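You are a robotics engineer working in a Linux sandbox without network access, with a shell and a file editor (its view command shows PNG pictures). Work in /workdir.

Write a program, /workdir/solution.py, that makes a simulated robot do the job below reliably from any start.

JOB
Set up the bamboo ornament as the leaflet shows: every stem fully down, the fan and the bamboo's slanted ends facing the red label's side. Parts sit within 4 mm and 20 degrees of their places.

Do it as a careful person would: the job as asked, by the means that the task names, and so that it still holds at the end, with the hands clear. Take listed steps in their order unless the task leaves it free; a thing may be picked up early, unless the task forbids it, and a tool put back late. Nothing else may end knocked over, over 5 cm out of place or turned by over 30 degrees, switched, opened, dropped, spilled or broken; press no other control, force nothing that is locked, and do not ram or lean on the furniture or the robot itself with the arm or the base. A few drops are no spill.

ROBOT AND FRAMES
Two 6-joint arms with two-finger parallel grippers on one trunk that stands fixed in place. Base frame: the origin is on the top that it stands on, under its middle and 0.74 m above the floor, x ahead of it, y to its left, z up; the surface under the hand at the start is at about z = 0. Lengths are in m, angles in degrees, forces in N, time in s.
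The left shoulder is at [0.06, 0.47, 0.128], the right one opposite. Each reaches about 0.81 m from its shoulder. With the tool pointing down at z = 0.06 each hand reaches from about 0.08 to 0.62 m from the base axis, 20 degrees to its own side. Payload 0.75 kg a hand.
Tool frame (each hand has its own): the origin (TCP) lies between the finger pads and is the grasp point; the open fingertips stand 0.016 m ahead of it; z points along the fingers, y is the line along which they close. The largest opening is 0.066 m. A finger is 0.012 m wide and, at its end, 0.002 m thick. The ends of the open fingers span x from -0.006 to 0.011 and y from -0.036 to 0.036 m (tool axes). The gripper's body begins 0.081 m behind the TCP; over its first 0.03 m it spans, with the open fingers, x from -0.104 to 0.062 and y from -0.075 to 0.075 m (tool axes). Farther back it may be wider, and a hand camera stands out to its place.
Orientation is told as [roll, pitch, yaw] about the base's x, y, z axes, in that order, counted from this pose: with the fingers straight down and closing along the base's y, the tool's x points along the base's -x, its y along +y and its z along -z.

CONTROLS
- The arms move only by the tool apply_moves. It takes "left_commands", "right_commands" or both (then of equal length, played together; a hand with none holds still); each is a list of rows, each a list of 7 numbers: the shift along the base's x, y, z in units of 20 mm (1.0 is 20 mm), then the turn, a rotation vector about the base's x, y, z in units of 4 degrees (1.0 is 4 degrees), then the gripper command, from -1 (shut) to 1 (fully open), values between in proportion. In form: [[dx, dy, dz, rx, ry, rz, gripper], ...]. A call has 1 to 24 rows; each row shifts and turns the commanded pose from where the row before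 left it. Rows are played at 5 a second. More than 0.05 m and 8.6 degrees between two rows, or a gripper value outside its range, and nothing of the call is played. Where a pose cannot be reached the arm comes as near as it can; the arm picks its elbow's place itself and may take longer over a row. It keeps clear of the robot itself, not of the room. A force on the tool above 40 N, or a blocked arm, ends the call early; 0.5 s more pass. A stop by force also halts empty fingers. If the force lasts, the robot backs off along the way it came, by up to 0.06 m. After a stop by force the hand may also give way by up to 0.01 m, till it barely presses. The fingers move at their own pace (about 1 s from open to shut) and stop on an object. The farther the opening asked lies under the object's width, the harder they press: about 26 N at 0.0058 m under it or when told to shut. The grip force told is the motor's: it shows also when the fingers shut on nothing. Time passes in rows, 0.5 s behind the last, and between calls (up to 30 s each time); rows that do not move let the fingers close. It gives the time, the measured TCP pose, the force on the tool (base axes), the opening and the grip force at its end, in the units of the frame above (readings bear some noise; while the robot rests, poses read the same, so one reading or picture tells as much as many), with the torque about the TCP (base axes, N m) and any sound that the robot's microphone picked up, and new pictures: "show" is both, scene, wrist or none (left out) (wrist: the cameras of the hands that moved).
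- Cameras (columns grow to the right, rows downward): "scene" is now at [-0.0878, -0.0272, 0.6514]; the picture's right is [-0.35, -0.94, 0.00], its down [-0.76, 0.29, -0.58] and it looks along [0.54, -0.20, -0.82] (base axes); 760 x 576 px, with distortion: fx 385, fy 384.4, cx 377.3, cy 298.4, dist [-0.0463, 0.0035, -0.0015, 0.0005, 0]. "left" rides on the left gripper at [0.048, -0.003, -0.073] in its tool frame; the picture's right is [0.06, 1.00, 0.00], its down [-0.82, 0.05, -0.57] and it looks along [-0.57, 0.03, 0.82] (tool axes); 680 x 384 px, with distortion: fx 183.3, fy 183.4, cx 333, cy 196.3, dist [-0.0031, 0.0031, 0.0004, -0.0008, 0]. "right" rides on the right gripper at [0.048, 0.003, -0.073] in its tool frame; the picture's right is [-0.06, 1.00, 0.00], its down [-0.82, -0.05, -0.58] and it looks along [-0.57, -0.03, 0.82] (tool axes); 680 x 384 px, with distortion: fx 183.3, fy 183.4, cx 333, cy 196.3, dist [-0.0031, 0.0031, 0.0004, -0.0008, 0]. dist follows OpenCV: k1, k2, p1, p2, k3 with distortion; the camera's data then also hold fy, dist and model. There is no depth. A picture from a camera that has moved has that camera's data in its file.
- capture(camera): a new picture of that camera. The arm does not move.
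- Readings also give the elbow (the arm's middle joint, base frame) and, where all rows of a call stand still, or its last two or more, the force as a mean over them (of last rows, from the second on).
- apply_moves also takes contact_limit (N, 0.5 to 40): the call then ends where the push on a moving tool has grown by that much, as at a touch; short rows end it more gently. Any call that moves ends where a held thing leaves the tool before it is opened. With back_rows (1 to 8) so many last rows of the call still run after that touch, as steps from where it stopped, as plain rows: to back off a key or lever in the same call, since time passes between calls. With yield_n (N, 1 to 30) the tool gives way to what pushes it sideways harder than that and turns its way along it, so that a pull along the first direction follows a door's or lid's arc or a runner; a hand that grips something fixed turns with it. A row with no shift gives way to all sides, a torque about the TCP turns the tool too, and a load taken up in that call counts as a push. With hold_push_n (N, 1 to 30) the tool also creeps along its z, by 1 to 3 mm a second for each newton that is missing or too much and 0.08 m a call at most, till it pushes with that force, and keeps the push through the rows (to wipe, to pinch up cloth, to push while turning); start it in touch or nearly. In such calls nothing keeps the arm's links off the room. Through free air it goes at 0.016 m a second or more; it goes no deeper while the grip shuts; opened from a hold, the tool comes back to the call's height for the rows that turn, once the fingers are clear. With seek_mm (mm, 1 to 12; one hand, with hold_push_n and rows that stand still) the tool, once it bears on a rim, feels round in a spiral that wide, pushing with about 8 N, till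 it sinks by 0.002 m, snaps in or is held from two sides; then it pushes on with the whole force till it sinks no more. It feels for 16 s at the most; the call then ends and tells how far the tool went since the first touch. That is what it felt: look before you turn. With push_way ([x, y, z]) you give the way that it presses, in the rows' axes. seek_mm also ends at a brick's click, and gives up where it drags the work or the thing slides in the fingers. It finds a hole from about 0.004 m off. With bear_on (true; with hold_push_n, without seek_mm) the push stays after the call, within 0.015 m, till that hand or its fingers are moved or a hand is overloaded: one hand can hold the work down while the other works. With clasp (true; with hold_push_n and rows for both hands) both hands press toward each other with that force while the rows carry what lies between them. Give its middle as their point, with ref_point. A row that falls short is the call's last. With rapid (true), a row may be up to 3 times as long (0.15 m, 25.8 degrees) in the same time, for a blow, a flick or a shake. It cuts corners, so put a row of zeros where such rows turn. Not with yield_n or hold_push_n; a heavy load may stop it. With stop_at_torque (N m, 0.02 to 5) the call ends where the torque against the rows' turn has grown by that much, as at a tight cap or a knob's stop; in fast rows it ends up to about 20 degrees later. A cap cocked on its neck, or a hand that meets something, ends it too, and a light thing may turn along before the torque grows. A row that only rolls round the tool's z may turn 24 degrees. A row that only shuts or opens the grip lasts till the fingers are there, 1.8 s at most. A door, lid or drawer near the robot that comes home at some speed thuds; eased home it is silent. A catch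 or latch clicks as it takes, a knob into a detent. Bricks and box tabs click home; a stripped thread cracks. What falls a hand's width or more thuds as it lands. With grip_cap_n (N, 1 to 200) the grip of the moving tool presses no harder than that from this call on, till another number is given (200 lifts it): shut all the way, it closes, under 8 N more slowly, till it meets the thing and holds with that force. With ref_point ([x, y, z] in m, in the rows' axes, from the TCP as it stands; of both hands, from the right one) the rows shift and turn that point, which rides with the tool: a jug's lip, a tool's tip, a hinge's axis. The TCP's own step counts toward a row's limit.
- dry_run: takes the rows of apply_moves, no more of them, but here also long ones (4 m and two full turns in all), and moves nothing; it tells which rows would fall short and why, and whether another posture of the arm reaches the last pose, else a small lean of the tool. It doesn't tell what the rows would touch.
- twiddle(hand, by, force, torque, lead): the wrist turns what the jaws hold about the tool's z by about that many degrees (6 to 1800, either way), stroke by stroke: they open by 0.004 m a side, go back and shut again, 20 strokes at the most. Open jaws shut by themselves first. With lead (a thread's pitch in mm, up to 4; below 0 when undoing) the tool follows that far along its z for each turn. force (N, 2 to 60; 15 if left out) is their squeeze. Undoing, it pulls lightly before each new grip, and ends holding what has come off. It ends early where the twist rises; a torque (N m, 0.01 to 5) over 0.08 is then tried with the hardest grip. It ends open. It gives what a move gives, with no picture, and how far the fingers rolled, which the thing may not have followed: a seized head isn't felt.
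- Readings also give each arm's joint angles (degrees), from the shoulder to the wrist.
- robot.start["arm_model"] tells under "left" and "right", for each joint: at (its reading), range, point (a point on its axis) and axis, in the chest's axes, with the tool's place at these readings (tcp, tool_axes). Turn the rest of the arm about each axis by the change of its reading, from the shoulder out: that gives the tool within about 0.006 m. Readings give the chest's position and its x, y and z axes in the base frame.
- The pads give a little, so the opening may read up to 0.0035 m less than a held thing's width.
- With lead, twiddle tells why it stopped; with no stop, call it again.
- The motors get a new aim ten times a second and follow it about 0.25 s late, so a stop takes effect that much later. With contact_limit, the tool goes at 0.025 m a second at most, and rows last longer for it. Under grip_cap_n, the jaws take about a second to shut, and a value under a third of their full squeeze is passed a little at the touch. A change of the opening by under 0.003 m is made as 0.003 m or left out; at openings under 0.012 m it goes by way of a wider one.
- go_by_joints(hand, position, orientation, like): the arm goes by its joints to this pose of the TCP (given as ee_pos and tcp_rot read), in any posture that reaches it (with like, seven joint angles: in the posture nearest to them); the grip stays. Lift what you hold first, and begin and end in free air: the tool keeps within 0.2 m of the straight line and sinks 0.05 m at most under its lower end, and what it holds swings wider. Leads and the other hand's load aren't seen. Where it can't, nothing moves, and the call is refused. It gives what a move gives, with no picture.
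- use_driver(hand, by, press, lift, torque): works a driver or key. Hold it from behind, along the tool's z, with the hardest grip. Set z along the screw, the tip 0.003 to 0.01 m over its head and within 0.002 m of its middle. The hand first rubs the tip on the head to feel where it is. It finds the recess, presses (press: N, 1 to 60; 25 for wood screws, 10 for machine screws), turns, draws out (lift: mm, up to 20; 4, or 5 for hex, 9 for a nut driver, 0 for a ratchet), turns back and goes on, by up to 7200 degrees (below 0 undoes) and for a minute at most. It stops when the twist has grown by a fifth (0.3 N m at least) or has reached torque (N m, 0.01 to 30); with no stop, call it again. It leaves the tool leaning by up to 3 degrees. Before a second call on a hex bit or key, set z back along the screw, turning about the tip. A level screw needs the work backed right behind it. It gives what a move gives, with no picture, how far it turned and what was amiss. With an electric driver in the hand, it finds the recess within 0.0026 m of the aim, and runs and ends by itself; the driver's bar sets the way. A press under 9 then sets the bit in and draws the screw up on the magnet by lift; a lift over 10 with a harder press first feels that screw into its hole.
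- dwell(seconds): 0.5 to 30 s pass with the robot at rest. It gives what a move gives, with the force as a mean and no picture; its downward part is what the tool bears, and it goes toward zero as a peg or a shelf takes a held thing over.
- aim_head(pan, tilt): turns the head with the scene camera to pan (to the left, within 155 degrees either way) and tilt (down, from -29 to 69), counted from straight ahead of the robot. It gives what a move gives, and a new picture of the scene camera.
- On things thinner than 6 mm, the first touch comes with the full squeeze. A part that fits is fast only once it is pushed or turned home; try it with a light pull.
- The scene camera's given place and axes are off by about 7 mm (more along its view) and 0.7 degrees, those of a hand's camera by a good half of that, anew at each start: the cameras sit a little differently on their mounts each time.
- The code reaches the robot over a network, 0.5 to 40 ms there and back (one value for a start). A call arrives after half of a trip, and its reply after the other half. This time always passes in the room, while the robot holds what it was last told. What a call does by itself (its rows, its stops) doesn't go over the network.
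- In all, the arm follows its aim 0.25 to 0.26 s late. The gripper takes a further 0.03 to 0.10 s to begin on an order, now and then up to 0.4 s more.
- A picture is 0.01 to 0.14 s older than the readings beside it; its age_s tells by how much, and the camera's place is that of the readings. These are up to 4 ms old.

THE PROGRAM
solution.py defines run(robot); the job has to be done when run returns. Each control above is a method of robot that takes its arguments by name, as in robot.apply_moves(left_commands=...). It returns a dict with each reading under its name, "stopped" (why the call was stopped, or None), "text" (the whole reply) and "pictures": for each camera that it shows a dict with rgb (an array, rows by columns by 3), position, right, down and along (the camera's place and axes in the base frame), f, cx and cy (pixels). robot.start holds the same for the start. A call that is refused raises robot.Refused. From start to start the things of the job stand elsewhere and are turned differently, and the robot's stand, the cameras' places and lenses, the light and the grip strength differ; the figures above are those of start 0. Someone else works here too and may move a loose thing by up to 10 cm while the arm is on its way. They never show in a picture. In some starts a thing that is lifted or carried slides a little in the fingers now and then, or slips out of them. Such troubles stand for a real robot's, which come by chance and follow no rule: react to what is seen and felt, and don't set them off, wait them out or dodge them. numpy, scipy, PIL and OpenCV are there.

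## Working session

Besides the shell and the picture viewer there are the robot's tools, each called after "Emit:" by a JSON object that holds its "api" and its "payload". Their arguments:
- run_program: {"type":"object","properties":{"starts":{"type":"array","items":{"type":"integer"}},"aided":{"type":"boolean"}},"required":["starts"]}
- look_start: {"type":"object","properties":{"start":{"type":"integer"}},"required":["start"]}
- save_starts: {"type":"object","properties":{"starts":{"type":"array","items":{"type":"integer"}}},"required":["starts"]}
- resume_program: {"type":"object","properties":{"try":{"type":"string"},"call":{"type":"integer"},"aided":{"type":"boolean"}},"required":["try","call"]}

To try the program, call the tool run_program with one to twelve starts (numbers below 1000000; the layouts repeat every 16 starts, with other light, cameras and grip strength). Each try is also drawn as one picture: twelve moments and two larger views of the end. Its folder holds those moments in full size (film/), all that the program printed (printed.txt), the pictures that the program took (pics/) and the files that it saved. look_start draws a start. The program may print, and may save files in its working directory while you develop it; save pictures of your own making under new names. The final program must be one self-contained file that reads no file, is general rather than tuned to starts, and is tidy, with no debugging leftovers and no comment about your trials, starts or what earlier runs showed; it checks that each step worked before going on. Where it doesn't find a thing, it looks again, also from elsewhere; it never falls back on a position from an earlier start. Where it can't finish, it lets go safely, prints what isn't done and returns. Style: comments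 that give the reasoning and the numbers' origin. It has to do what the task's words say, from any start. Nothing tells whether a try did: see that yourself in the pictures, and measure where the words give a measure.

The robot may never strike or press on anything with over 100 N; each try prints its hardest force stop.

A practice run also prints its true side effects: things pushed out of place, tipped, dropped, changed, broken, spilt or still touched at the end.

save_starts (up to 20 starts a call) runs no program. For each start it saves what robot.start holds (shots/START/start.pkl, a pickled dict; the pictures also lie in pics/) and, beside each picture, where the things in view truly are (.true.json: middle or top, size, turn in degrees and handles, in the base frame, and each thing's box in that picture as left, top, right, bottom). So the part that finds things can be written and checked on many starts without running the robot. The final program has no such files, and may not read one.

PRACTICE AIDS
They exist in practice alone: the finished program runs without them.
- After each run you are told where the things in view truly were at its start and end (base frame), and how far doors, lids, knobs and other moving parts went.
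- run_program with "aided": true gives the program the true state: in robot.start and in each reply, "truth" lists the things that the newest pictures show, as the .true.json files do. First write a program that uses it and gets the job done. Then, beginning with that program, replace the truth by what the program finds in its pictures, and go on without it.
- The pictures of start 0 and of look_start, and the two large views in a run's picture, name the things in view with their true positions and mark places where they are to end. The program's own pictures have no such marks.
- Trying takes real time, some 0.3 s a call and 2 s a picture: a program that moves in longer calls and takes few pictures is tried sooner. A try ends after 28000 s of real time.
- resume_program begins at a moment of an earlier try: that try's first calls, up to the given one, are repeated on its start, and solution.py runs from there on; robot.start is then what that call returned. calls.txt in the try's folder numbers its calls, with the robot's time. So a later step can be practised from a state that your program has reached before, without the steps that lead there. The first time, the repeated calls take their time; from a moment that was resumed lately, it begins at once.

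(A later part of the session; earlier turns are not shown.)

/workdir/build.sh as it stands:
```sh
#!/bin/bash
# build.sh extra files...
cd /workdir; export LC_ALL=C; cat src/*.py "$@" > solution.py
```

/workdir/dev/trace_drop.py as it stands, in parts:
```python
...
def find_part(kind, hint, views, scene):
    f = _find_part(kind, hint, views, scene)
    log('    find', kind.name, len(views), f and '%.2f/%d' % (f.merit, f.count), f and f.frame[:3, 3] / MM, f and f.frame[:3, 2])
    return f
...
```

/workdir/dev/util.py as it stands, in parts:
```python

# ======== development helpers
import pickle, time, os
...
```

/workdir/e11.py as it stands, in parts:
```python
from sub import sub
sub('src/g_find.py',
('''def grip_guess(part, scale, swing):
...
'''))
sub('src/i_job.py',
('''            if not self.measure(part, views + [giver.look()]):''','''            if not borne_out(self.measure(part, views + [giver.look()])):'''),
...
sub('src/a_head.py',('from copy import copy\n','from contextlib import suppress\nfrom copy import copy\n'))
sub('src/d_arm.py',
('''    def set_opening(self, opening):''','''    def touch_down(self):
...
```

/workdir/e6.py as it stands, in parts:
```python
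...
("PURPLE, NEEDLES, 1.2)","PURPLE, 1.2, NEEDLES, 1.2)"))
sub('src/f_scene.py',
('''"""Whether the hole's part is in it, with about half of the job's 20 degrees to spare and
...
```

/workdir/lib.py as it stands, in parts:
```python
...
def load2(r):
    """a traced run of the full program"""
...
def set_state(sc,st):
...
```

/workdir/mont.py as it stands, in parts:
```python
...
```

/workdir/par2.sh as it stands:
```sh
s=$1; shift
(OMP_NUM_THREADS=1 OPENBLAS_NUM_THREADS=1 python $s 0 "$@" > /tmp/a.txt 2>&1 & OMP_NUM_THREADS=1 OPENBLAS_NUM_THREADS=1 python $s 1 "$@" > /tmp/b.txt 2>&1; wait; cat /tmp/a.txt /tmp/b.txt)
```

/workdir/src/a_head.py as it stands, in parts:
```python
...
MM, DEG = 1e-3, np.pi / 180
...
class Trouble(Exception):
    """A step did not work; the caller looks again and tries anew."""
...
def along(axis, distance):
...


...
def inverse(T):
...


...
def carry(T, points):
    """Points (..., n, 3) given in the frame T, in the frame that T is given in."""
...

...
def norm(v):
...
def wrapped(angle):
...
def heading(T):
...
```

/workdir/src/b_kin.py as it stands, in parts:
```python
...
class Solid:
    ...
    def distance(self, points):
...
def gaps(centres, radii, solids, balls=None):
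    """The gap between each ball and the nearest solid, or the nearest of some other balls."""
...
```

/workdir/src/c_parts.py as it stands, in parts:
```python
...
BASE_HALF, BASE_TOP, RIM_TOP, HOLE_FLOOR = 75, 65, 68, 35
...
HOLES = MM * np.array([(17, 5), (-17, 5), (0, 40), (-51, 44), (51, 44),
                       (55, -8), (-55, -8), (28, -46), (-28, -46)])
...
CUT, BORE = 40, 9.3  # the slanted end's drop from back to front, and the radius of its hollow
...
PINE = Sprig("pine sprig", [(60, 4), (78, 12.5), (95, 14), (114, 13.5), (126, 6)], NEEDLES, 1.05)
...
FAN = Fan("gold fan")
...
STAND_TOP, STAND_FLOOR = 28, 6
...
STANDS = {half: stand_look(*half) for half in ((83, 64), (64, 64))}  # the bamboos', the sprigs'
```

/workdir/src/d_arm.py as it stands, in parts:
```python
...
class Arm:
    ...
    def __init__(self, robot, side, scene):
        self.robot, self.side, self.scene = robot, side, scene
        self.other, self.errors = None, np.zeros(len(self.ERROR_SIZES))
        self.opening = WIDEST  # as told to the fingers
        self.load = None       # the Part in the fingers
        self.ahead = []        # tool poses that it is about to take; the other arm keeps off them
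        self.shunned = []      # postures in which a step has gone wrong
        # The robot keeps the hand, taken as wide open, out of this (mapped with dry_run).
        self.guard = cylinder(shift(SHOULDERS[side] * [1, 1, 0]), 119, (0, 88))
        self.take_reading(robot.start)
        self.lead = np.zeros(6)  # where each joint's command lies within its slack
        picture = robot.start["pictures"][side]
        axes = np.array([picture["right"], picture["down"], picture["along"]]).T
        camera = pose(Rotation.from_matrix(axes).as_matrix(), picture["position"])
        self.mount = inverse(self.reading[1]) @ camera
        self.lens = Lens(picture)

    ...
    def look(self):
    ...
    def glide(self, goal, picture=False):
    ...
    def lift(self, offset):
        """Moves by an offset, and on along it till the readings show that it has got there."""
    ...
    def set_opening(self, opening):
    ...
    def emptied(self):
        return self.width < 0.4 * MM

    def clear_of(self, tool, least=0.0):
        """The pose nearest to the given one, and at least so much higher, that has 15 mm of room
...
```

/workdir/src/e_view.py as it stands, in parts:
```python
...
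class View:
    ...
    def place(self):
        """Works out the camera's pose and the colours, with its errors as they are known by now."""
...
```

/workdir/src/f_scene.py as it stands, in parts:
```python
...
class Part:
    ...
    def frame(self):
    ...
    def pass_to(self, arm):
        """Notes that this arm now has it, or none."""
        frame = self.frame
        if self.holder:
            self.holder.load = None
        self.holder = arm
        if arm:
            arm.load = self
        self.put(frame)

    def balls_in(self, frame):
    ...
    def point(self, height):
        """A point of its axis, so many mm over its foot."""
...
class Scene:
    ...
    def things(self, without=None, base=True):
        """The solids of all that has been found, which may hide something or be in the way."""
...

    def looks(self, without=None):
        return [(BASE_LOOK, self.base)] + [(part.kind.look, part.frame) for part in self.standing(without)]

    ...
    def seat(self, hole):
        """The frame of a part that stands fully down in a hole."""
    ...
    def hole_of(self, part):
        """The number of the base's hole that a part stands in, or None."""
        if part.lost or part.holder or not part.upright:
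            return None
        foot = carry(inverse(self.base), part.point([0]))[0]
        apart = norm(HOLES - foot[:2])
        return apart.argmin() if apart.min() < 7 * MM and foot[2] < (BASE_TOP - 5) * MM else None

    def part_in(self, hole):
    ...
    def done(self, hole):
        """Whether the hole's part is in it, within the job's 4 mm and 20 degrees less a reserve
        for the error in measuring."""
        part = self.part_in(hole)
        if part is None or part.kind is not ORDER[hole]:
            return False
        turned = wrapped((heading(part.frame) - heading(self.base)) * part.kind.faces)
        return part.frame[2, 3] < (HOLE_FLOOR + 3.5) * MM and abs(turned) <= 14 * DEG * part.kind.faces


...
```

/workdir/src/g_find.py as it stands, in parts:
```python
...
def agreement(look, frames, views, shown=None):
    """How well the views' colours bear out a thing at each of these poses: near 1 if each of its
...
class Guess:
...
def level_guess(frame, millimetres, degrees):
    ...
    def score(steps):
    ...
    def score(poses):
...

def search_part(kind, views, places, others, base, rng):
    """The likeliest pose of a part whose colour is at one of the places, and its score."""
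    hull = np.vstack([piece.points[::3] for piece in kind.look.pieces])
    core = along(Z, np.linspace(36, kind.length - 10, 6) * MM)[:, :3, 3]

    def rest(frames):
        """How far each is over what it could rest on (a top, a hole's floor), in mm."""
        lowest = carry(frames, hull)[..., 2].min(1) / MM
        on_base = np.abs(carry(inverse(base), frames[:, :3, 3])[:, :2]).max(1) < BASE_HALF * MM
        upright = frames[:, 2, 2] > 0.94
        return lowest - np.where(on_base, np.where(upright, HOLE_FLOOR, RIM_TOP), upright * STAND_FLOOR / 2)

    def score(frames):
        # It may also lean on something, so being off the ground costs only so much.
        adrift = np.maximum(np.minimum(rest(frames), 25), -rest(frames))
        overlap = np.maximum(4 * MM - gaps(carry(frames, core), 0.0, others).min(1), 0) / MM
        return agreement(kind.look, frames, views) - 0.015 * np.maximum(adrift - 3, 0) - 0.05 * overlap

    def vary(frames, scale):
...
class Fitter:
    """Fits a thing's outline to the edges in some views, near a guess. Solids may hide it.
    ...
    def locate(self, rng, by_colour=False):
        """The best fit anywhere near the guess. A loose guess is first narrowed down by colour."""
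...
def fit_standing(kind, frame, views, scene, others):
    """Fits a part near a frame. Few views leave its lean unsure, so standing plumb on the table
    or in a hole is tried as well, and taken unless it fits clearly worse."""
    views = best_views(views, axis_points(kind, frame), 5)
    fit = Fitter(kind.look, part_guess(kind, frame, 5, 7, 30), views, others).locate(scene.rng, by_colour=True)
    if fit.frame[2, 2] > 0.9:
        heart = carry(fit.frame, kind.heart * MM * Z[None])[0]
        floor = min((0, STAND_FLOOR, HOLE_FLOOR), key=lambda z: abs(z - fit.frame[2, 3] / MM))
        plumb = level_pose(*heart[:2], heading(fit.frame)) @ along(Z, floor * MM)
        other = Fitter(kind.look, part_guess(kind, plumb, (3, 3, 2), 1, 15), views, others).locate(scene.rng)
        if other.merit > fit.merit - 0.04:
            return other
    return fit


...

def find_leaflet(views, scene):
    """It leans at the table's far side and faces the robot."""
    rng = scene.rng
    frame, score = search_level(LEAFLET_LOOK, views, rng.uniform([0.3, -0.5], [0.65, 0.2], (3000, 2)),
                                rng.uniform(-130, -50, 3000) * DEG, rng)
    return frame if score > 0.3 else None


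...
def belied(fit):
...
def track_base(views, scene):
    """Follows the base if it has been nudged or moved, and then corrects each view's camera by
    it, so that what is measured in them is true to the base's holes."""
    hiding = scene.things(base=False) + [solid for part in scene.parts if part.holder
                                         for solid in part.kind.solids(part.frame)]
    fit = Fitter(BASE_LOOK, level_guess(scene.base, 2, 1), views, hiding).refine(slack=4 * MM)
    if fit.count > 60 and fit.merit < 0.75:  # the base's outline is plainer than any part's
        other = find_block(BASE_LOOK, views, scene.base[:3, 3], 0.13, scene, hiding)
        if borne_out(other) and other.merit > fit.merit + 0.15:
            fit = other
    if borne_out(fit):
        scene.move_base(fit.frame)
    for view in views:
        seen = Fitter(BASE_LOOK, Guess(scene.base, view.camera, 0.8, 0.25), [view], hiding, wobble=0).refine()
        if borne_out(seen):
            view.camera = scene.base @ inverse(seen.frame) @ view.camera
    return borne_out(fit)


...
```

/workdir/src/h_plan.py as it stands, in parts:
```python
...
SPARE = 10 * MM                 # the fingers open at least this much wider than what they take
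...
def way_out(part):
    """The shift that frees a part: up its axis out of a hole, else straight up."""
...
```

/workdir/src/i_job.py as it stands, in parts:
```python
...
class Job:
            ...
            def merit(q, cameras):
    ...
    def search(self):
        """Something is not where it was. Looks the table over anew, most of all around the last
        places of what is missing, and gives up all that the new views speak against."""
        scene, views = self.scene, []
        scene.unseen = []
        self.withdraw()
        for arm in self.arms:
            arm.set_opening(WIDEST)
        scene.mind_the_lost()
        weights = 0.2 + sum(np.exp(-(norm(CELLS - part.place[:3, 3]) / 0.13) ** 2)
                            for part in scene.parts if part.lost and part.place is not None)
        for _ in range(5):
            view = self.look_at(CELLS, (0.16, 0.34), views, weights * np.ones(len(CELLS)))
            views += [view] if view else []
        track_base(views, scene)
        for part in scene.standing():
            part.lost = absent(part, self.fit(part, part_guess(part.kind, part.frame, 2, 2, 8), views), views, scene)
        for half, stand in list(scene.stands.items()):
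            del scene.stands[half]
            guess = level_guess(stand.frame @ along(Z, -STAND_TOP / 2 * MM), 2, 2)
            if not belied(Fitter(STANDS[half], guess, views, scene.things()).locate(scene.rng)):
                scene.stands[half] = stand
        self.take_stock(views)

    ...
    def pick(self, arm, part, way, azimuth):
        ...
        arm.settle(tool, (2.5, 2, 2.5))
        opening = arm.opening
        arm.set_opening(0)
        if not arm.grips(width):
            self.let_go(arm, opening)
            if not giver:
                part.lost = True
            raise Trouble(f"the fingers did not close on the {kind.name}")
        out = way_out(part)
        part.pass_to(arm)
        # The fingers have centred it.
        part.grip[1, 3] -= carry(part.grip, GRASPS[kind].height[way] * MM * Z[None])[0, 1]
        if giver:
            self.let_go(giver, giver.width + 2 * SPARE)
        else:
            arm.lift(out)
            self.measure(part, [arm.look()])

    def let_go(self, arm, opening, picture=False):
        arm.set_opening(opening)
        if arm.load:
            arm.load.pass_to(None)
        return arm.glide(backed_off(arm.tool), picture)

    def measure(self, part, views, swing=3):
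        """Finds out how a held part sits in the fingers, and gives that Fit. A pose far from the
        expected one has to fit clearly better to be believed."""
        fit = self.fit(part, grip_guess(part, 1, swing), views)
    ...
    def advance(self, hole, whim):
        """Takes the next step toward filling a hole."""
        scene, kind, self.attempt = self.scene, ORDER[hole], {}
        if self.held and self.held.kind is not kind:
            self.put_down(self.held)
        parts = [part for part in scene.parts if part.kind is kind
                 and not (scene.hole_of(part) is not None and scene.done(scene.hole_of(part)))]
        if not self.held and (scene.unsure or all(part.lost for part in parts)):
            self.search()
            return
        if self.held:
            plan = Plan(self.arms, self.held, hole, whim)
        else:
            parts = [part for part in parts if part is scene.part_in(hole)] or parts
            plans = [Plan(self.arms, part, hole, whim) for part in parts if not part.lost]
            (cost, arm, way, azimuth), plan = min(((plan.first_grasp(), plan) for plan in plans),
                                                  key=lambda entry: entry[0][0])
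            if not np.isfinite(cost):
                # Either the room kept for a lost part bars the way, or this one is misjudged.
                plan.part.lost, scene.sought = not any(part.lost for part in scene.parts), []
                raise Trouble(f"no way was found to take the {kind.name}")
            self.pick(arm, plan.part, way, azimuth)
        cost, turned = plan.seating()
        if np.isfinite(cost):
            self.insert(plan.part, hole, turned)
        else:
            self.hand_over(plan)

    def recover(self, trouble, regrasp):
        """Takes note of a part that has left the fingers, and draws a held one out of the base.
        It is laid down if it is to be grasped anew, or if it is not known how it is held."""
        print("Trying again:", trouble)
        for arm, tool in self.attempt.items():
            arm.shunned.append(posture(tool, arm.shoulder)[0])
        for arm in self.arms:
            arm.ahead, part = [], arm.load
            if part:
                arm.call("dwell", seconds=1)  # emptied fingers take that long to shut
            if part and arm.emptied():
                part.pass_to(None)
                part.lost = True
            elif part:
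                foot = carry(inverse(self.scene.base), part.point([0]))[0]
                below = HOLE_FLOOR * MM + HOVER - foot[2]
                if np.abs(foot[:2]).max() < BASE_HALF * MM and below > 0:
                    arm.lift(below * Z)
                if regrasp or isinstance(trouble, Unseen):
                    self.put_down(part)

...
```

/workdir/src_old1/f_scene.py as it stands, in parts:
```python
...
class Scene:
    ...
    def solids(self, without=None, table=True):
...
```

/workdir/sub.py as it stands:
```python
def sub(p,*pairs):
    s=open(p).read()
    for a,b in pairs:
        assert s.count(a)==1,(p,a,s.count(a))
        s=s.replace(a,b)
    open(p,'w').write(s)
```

```bash
cd /workdir && python - <<'E'
from sub import sub
sub('src/g_find.py',
('''def search_part(kind, views, places, others, base, rng):
    """The likeliest pose of a part whose colour is at one of the places, and its score."""
    hull = np.vstack([piece.points[::3] for piece in kind.look.pieces])
    core = along(Z, np.linspace(36, kind.length - 10, 6) * MM)[:, :3, 3]

    def rest(frames):
        """How far each is over what it could rest on (a top, a hole's floor), in mm."""
        lowest = carry(frames, hull)[..., 2].min(1) / MM
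        on_base''','''def lowest(kind, frames):
    """The height in mm of a part's lowest point."""
    return carry(frames, np.vstack([piece.points[::3] for piece in kind.look.pieces]))[..., 2].min(-1) / MM


def leeway(kind, frames, solids):
    """The gap in mm between some solids and a part's axis, leaving out what may be in a hole."""
    core = np.outer(np.linspace(36, kind.length - 10, 6), Z) * MM
    return gaps(carry(frames, core), 0.0, solids).min(-1) / MM


def search_part(kind, views, places, others, base, rng):
    """The likeliest poses of a part whose colour is at one of the places, and their scores."""
    def rest(frames):
        """How far each is over what it could rest on (a top, a hole's floor), in mm."""
        on_base'''),
('''        return lowest - np.where(on_base, np.where(upright, HOLE_FLOOR, RIM_TOP), upright * STAND_FLOOR / 2)
''','''        floor = np.where(on_base, np.where(upright, HOLE_FLOOR, RIM_TOP), upright * STAND_FLOOR / 2)
        return lowest(kind, frames) - floor
'''),
('''        # It may also lean on something, so being off the ground costs only so much.
        adrift = np.maximum(np.minimum(rest(frames), 25), -rest(frames))
        overlap = np.maximum(4 * MM - gaps(carry(frames, core), 0.0, others).min(1), 0) / MM
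        return agreement(kind.look, frames, views) - 0.015 * np.maximum(adrift - 3, 0) - 0.05 * overlap
''','''        # It may also lean on something, so being off the ground costs little close to other things.
        over, gap = rest(frames), leeway(kind, frames, others)
        adrift = np.maximum(np.minimum(over, np.clip(gap, 8, 25)), -over)
        return agreement(kind.look, frames, views) - 0.015 * np.maximum(adrift - 3, 0) - 0.05 * np.maximum(4 - gap, 0)
'''),
('''    """Fits a part near a frame. Few views leave its lean unsure, so standing plumb on the table
    or in a hole is tried as well, and taken unless it fits clearly worse."""''',
'''    """Fits a part near a frame. Few views leave its lean unsure, and a stem that is gripped askew
    jams in its hole. So standing plumb is tried as well, and taken unless it fits clearly worse.
    A fit that reaches into the table or into other things loses merit."""'''),
('''        if other.merit > fit.merit - 0.04:
            return other
    return fit
''','''        if other.merit > fit.merit - 0.17:
            fit = other
    intrusion = max(-3 - lowest(kind, fit.frame), 0) + 3 * max(-leeway(kind, fit.frame, others), 0)
    return fit._replace(merit=fit.merit - 0.04 * intrusion)
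'''),
('''def find_leaflet(''','''def stand_stays(half, views, scene, millimetres):
    """Whether the views leave it open that a stand is still within about so many mm of its place."""
    stand = scene.stands[half]
    guess = level_guess(stand.frame @ along(Z, -STAND_TOP / 2 * MM), millimetres, 0.8 * millimetres)
    hiding = [solid for solid in scene.things() if solid is not stand] + scene.loads()
    return not belied(Fitter(STANDS[half], guess, views, hiding).locate(scene.rng))


def find_leaflet('''),
('''    hiding = scene.things(base=False) + [solid for part in scene.parts if part.holder
                                         for solid in part.kind.solids(part.frame)]
''','''    hiding = scene.things(base=False) + scene.loads()
'''))
sub('src/f_scene.py',
('''    def looks(self''','''    def loads(self):
        return [solid for part in self.parts if part.holder for solid in part.kind.solids(part.frame)]

    def looks(self'''),
('''        if arm:
            arm.load = self
''','''        if arm:
            arm.load, arm.held_width = self, arm.width
'''),
('apart.min() < 7 * MM and','apart.min() < 12 * MM and'),
('''        turned = wrapped((heading(part.frame) - heading(self.base)) * part.kind.faces)
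        return part.frame[2, 3] < (HOLE_FLOOR + 3.5) * MM and abs(turned) <= 14 * DEG * part.kind.faces
''','''        off = carry(inverse(self.seat(hole)), part.point([part.kind.length / 2]))[0] / MM
        turned = wrapped((heading(part.frame) - heading(self.base)) * part.kind.faces)
        return (norm(off[:2]) < 3.3 and off[2] < part.kind.length / 2 + 3.5
                and abs(turned) <= 14 * DEG * part.kind.faces)
'''))
sub('src/d_arm.py',
('''        self.load = None       # the Part in the fingers
''','''        self.load = None       # the Part in the fingers
        self.held_width = 0    # their opening when they took it
'''),
('''        return self.width < 0.4 * MM
''','''        """Whether the fingers have lost their hold; on a good one they close by 1.2 mm at most."""
        return self.width < max(self.held_width - 4 * MM, 0.4 * MM)
'''))
sub('src/i_job.py',
('''        for half, stand in list(scene.stands.items()):
            del scene.stands[half]
            guess = level_guess(stand.frame @ along(Z, -STAND_TOP / 2 * MM), 2, 2)
            if not belied(Fitter(STANDS[half], guess, views, scene.things()).locate(scene.rng)):
                scene.stands[half] = stand
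''','''        scene.stands = {half: stand for half, stand in scene.stands.items() if stand_stays(half, views, scene, 2)}
'''),
('''        out = way_out(part)
''','''        out, foot = way_out(part), part.point([5])
'''),
('''        else:
            arm.lift(out)
            self.measure(part, [arm.look()])
''','''            return
        arm.lift(out)
        views = [arm.look()]
        self.measure(part, views)
        # A stem may jam in its hole and take the light stand along; then both are set down again.
        for half, stand in scene.stands.items():
            if stand.distance(foot)[0] < 0 and not stand_stays(half, views, scene, 4):
                arm.lift(-out)
                self.let_go(arm, opening)
                part.lost = True
                raise Trouble(f"the stand has come up with the {kind.name}")
'''),
('''        parts = [part for part in scene.parts if part.kind is kind
                 and not (scene.hole_of(part) is not None and scene.done(scene.hole_of(part)))]
''','''        placed = [scene.part_in(other) for other in range(len(HOLES)) if scene.done(other)]
        parts = [part for part in scene.parts if part.kind is kind and part not in placed]
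'''),
('''                part.pass_to(None)
                part.lost = True
            elif part:
''','''                part.pass_to(None)
                part.lost = True
                # If it has slid back into its hole, the fingers may still be around its tip.
                arm.set_opening(arm.held_width + SPARE)
                arm.glide(arm.clear_of(arm.tool, CUT * MM))
            elif part:
'''))
E
grep -n "find gold\|DROP gold" runs/018_start69/log.txt | head; grep -n -A12 "DROP gold" runs/018_start69/log.txt | cut -c1-140
```

```text
8:    find gold fan 15 0.82/196 [199.2   7.1   6.1] [ 0. -0.  1.]
414:   DROP gold fan foot [216.4 -35.6  85.3] axis [-0. -0.  1.] call 386
429:    find gold fan 5 0.28/271 [214.1 -43.   28.3] [0.1 0.  1. ]
430:    find gold fan 8 0.70/104 [270.6 -87.7  33.7] [ 0. -0.  1.]
508:    find gold fan 5 0.77/47 [270.8 -85.6  34.4] [0. 0. 1.]
730:    find gold fan 5 None None None
731:    find gold fan 8 None None None
732:    find gold fan 11 0.68/92 [270.6 -87.   34.3] [-0.  0.  1.]
414:   DROP gold fan foot [216.4 -35.6  85.3] axis [-0. -0.  1.] call 386
415-[896 c389 cpu147 r84428] recover ('TROUBLE', Trouble('the gold fan has slipped out of the fingers'), [0.0, 0.066])
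416-[897 c390 cpu147 r84429] search 
417-      fit#239 block [126, 129, 128, 127, 130] 0.23/410  [-3.9  3.1  0.   0.   0.  -6. ] 
418-      fit#240 short [126, 127, 128, 129, 130] 0.79/65  [-0.1 -0.5  0.1  0.5  0.  -0.7] TRUE [-0.2  0.8 -0.1] tilt 0/1 yaw -83.0/-83 col 
419-      fit#241 middl [126, 127, 128, 129, 130] 0.48/156  [-0.5  0.6 -0.1  0.5  1.1 -1.6] TRUE [-1.  -0.2  0.4] tilt 0/1 yaw -90.0/-91 col
420-      fit#242 tall  [126, 127, 128, 129, 130] 0.89/145  [ 0.9  0.4 -0.4 -0.5 -0.3  1.1] TRUE [-0.8  1.1  0.4] tilt 0/0 yaw -88.0/-86 col
421-      fit#243 pine  [126, 127, 128, 129, 130] 0.53/52  [-0.1 -0.2  0.3 -0.1  0.4  0. ] TRUE [-0.1  0.3 -0.7] tilt 0/1 yaw 32.0/58 col 0.
422-      fit#244 pine  [126, 127, 128, 129, 130] 0.38/4  [ 0.   0.1  0.  -0.   0.   0. ] TRUE [-1.2  0.6 -1.2] tilt 0/0 yaw 86.0/-152 col -
423-      fit#245 berry [126, 127, 128, 129, 130] 1.03/77  [ 0.  -0.1  1.   0.2  0.1  0. ] TRUE [-0.6  0.6 -1.6] tilt 0/0 yaw 41.0/-132 col 
424-      fit#246 plum  [126, 127, 128, 129, 130] 0.74/136  [-0.1  0.3  1.3 -0.3 -0.1  0. ] TRUE [ 0.3  0.2 -0.6] tilt 0/1 yaw 152.0/-2 col 
425-      fit#247 kale  [126, 127, 128, 129, 130] 1.43/152  [ 0.4  0.3 -0.4 -0.2  0.1  0. ] TRUE [ 2.9 -0.4 -0.4] tilt 0/0 yaw -60.0/-22 col
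426-      fit#248 block [126, 127, 128, 129, 130] 0.62/382  [ 0.6 -0.6  0.   0.   0.  -0. ] 
```

```bash
cd /workdir && cat > t85.py <<'E'
from lib import *
D,sc,arms,V=load2('018_start69')
for a,b in (126,131),(126,134):
  for rep in range(3):
    vs=V[a:b]; set_state(sc,V[131].state)
    for p in sc.parts:
        if p.kind is FAN: p.lost=True; hint=p.place
    t=time.process_time(); f=find_part(FAN,hint,vs,sc); print(a,b,f and ('%.2f/%d'%(f.merit,f.count),f.frame[:3,3].round(3),f.frame[:3,2].round(2)),'%.1fs'%(time.process_time()-t))
print([t for v in vs for t in v.truth or [] if t['name']=='gold fan'][-1])
D,sc,arms,V=load2('018_start69'); vs=V[0:15]; set_state(sc,V[15].state)
p=sc.parts[4]; hint=p.place; p.lost=True
for rep in range(3):
    f=find_part(PINE,None,vs,sc); print('%.2f/%d'%(f.merit,f.count),f.frame[:3,3].round(3),f.frame[:3,2].round(2))
E
python t85.py
```

```text
126 131 ('0.22/220', array([ 0.2, -0. ,  0. ]), array([ 0.3, -0.8,  0.6])) 1.8s
126 131 ('0.32/227', array([ 0.2, -0. ,  0. ]), array([ 0.3, -0.7,  0.6])) 1.8s
126 131 ('0.71/245', array([ 0.2, -0. ,  0. ]), array([ 0.1, -0.5,  0.8])) 1.9s
126 134 ('0.75/416', array([ 0.2, -0. ,  0. ]), array([ 0.1, -0.5,  0.8])) 2.2s
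126 134 ('0.75/416', array([ 0.2, -0. ,  0. ]), array([ 0.1, -0.5,  0.8])) 2.8s
126 134 ('0.79/416', array([ 0.2, -0. ,  0. ]), array([ 0.1, -0.5,  0.8])) 2.8s
{'name': 'gold fan', 'centre': [0.22, -0.064, 0.065], 'size': [0.054, 0.012, 0.09], 'yaw': -107.0, 'tilt': 34, 'foot_top_z': [0.013, 0.118]}
0.73/222 [-0.  -0.2  0. ] [ 1.   0.2 -0. ]
0.78/258 [ 0.2 -0.1  0. ] [-1.  -0.3  0.1]
0.71/220 [-0.  -0.2  0. ] [1.  0.2 0. ]
```

```bash
cd /workdir && (bash par2.sh t62.py 1 2>&1 | tail -25 | cut -c1-200); ./build.sh dev/trace_drop.py && python undefined.py
```

```text
t0 midd 1/0/-2 [1.00 c0.25]; gold 1/2/3 [1.07 c0.15] 12.0s
t1 midd 1/0/-2 [1.13 c0.21] 14.0s
t7 gold 2/0/-1 [0.98 c-0.06]; kale 1/36/0 [0.96 c0.32] 16.8s
50 midd 1/1/-4 [0.71 c0.31]; gold 1/0/-2 [0.85 c-0.04]; kale 1/0/0 [0.83 c0.18] 26.2s
52 gold 4/2/4 [0.77 c-0.29]; kale 2/0/0 [0.84 c0.04]; pine 2/0/0 [0.74 c0.61]; pine 2/2/0 [0.75 c0.49] 17.3s
56 shor 2/0/2 [0.79 c0.06]; gold 2/0/0 [0.89 c0.24]; kale 3/0/0 [0.99 c0.24] 14.9s
58 gold 2/1/-6 [1.11 c0.19] 8.1s
61 shor 1/0/1 [1.02 c0.22]; plum 1/0/0 [1.05 c0.23] 10.2s
91 gold 2/1/4 [0.96 c-0.06]; kale 2/93/0 [0.86 c0.65] 12.8s
good 79/81  mean merit 0.996  false accepted 2
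15 gold 1/0/-0 [1.09 c0.01] 8.4s
t6 shor 1/1/1 [0.90 c0.16]; gold 1/0/-1 [0.76 c-0.16]; pine 6/6/0 [0.73 c0.53] 15.8s
48  16.9s
51 shor 2/1/1 [1.02 c0.22]; gold 1/0/-1 [0.99 c0.24]; kale 1/0/0 [1.07 c0.15] 13.6s
53 tall 3/0/1 [0.97 c0.21]; midd 1/0/0 [0.86 c0.22]; shor 2/0/1 [0.76 c0.06]; plum 3/0/0 [1.01 c0.03]; gold 1/0/0 [1.01 c-0.17]; kale 4/0/0 [0.96 c0.10]; pine 62/1/0 [0.63 c0.20] 23.3s
57 kale 3/0/0 [1.02 c-0.06] 11.7s
60 tall 2/0/1 [0.78 c0.27]; midd 2/0/-0 [0.79 c0.28]; shor 2/0/1 [0.79 c-0.06]; gold 2/1/-0 [0.89 c0.18] 17.6s
62 gold 0/0/1 [0.94 c-0.13]; kale 0/0/0 [0.98 c0.12]; pine 76/91/0 [1.09 c0.67] 9.2s
good 70/72  mean merit 1.023  false accepted 2
unused local ticks travel
unused local points balance
unused local heart look_alikes
unused local rolls look_alikes
unused local solids absent
unused local costs __init__
unused local lever first_grasp
unused local limit survey
unused local placed advance
unused {'stand_look', 'os', 'Grasps'}
unused methods []
```

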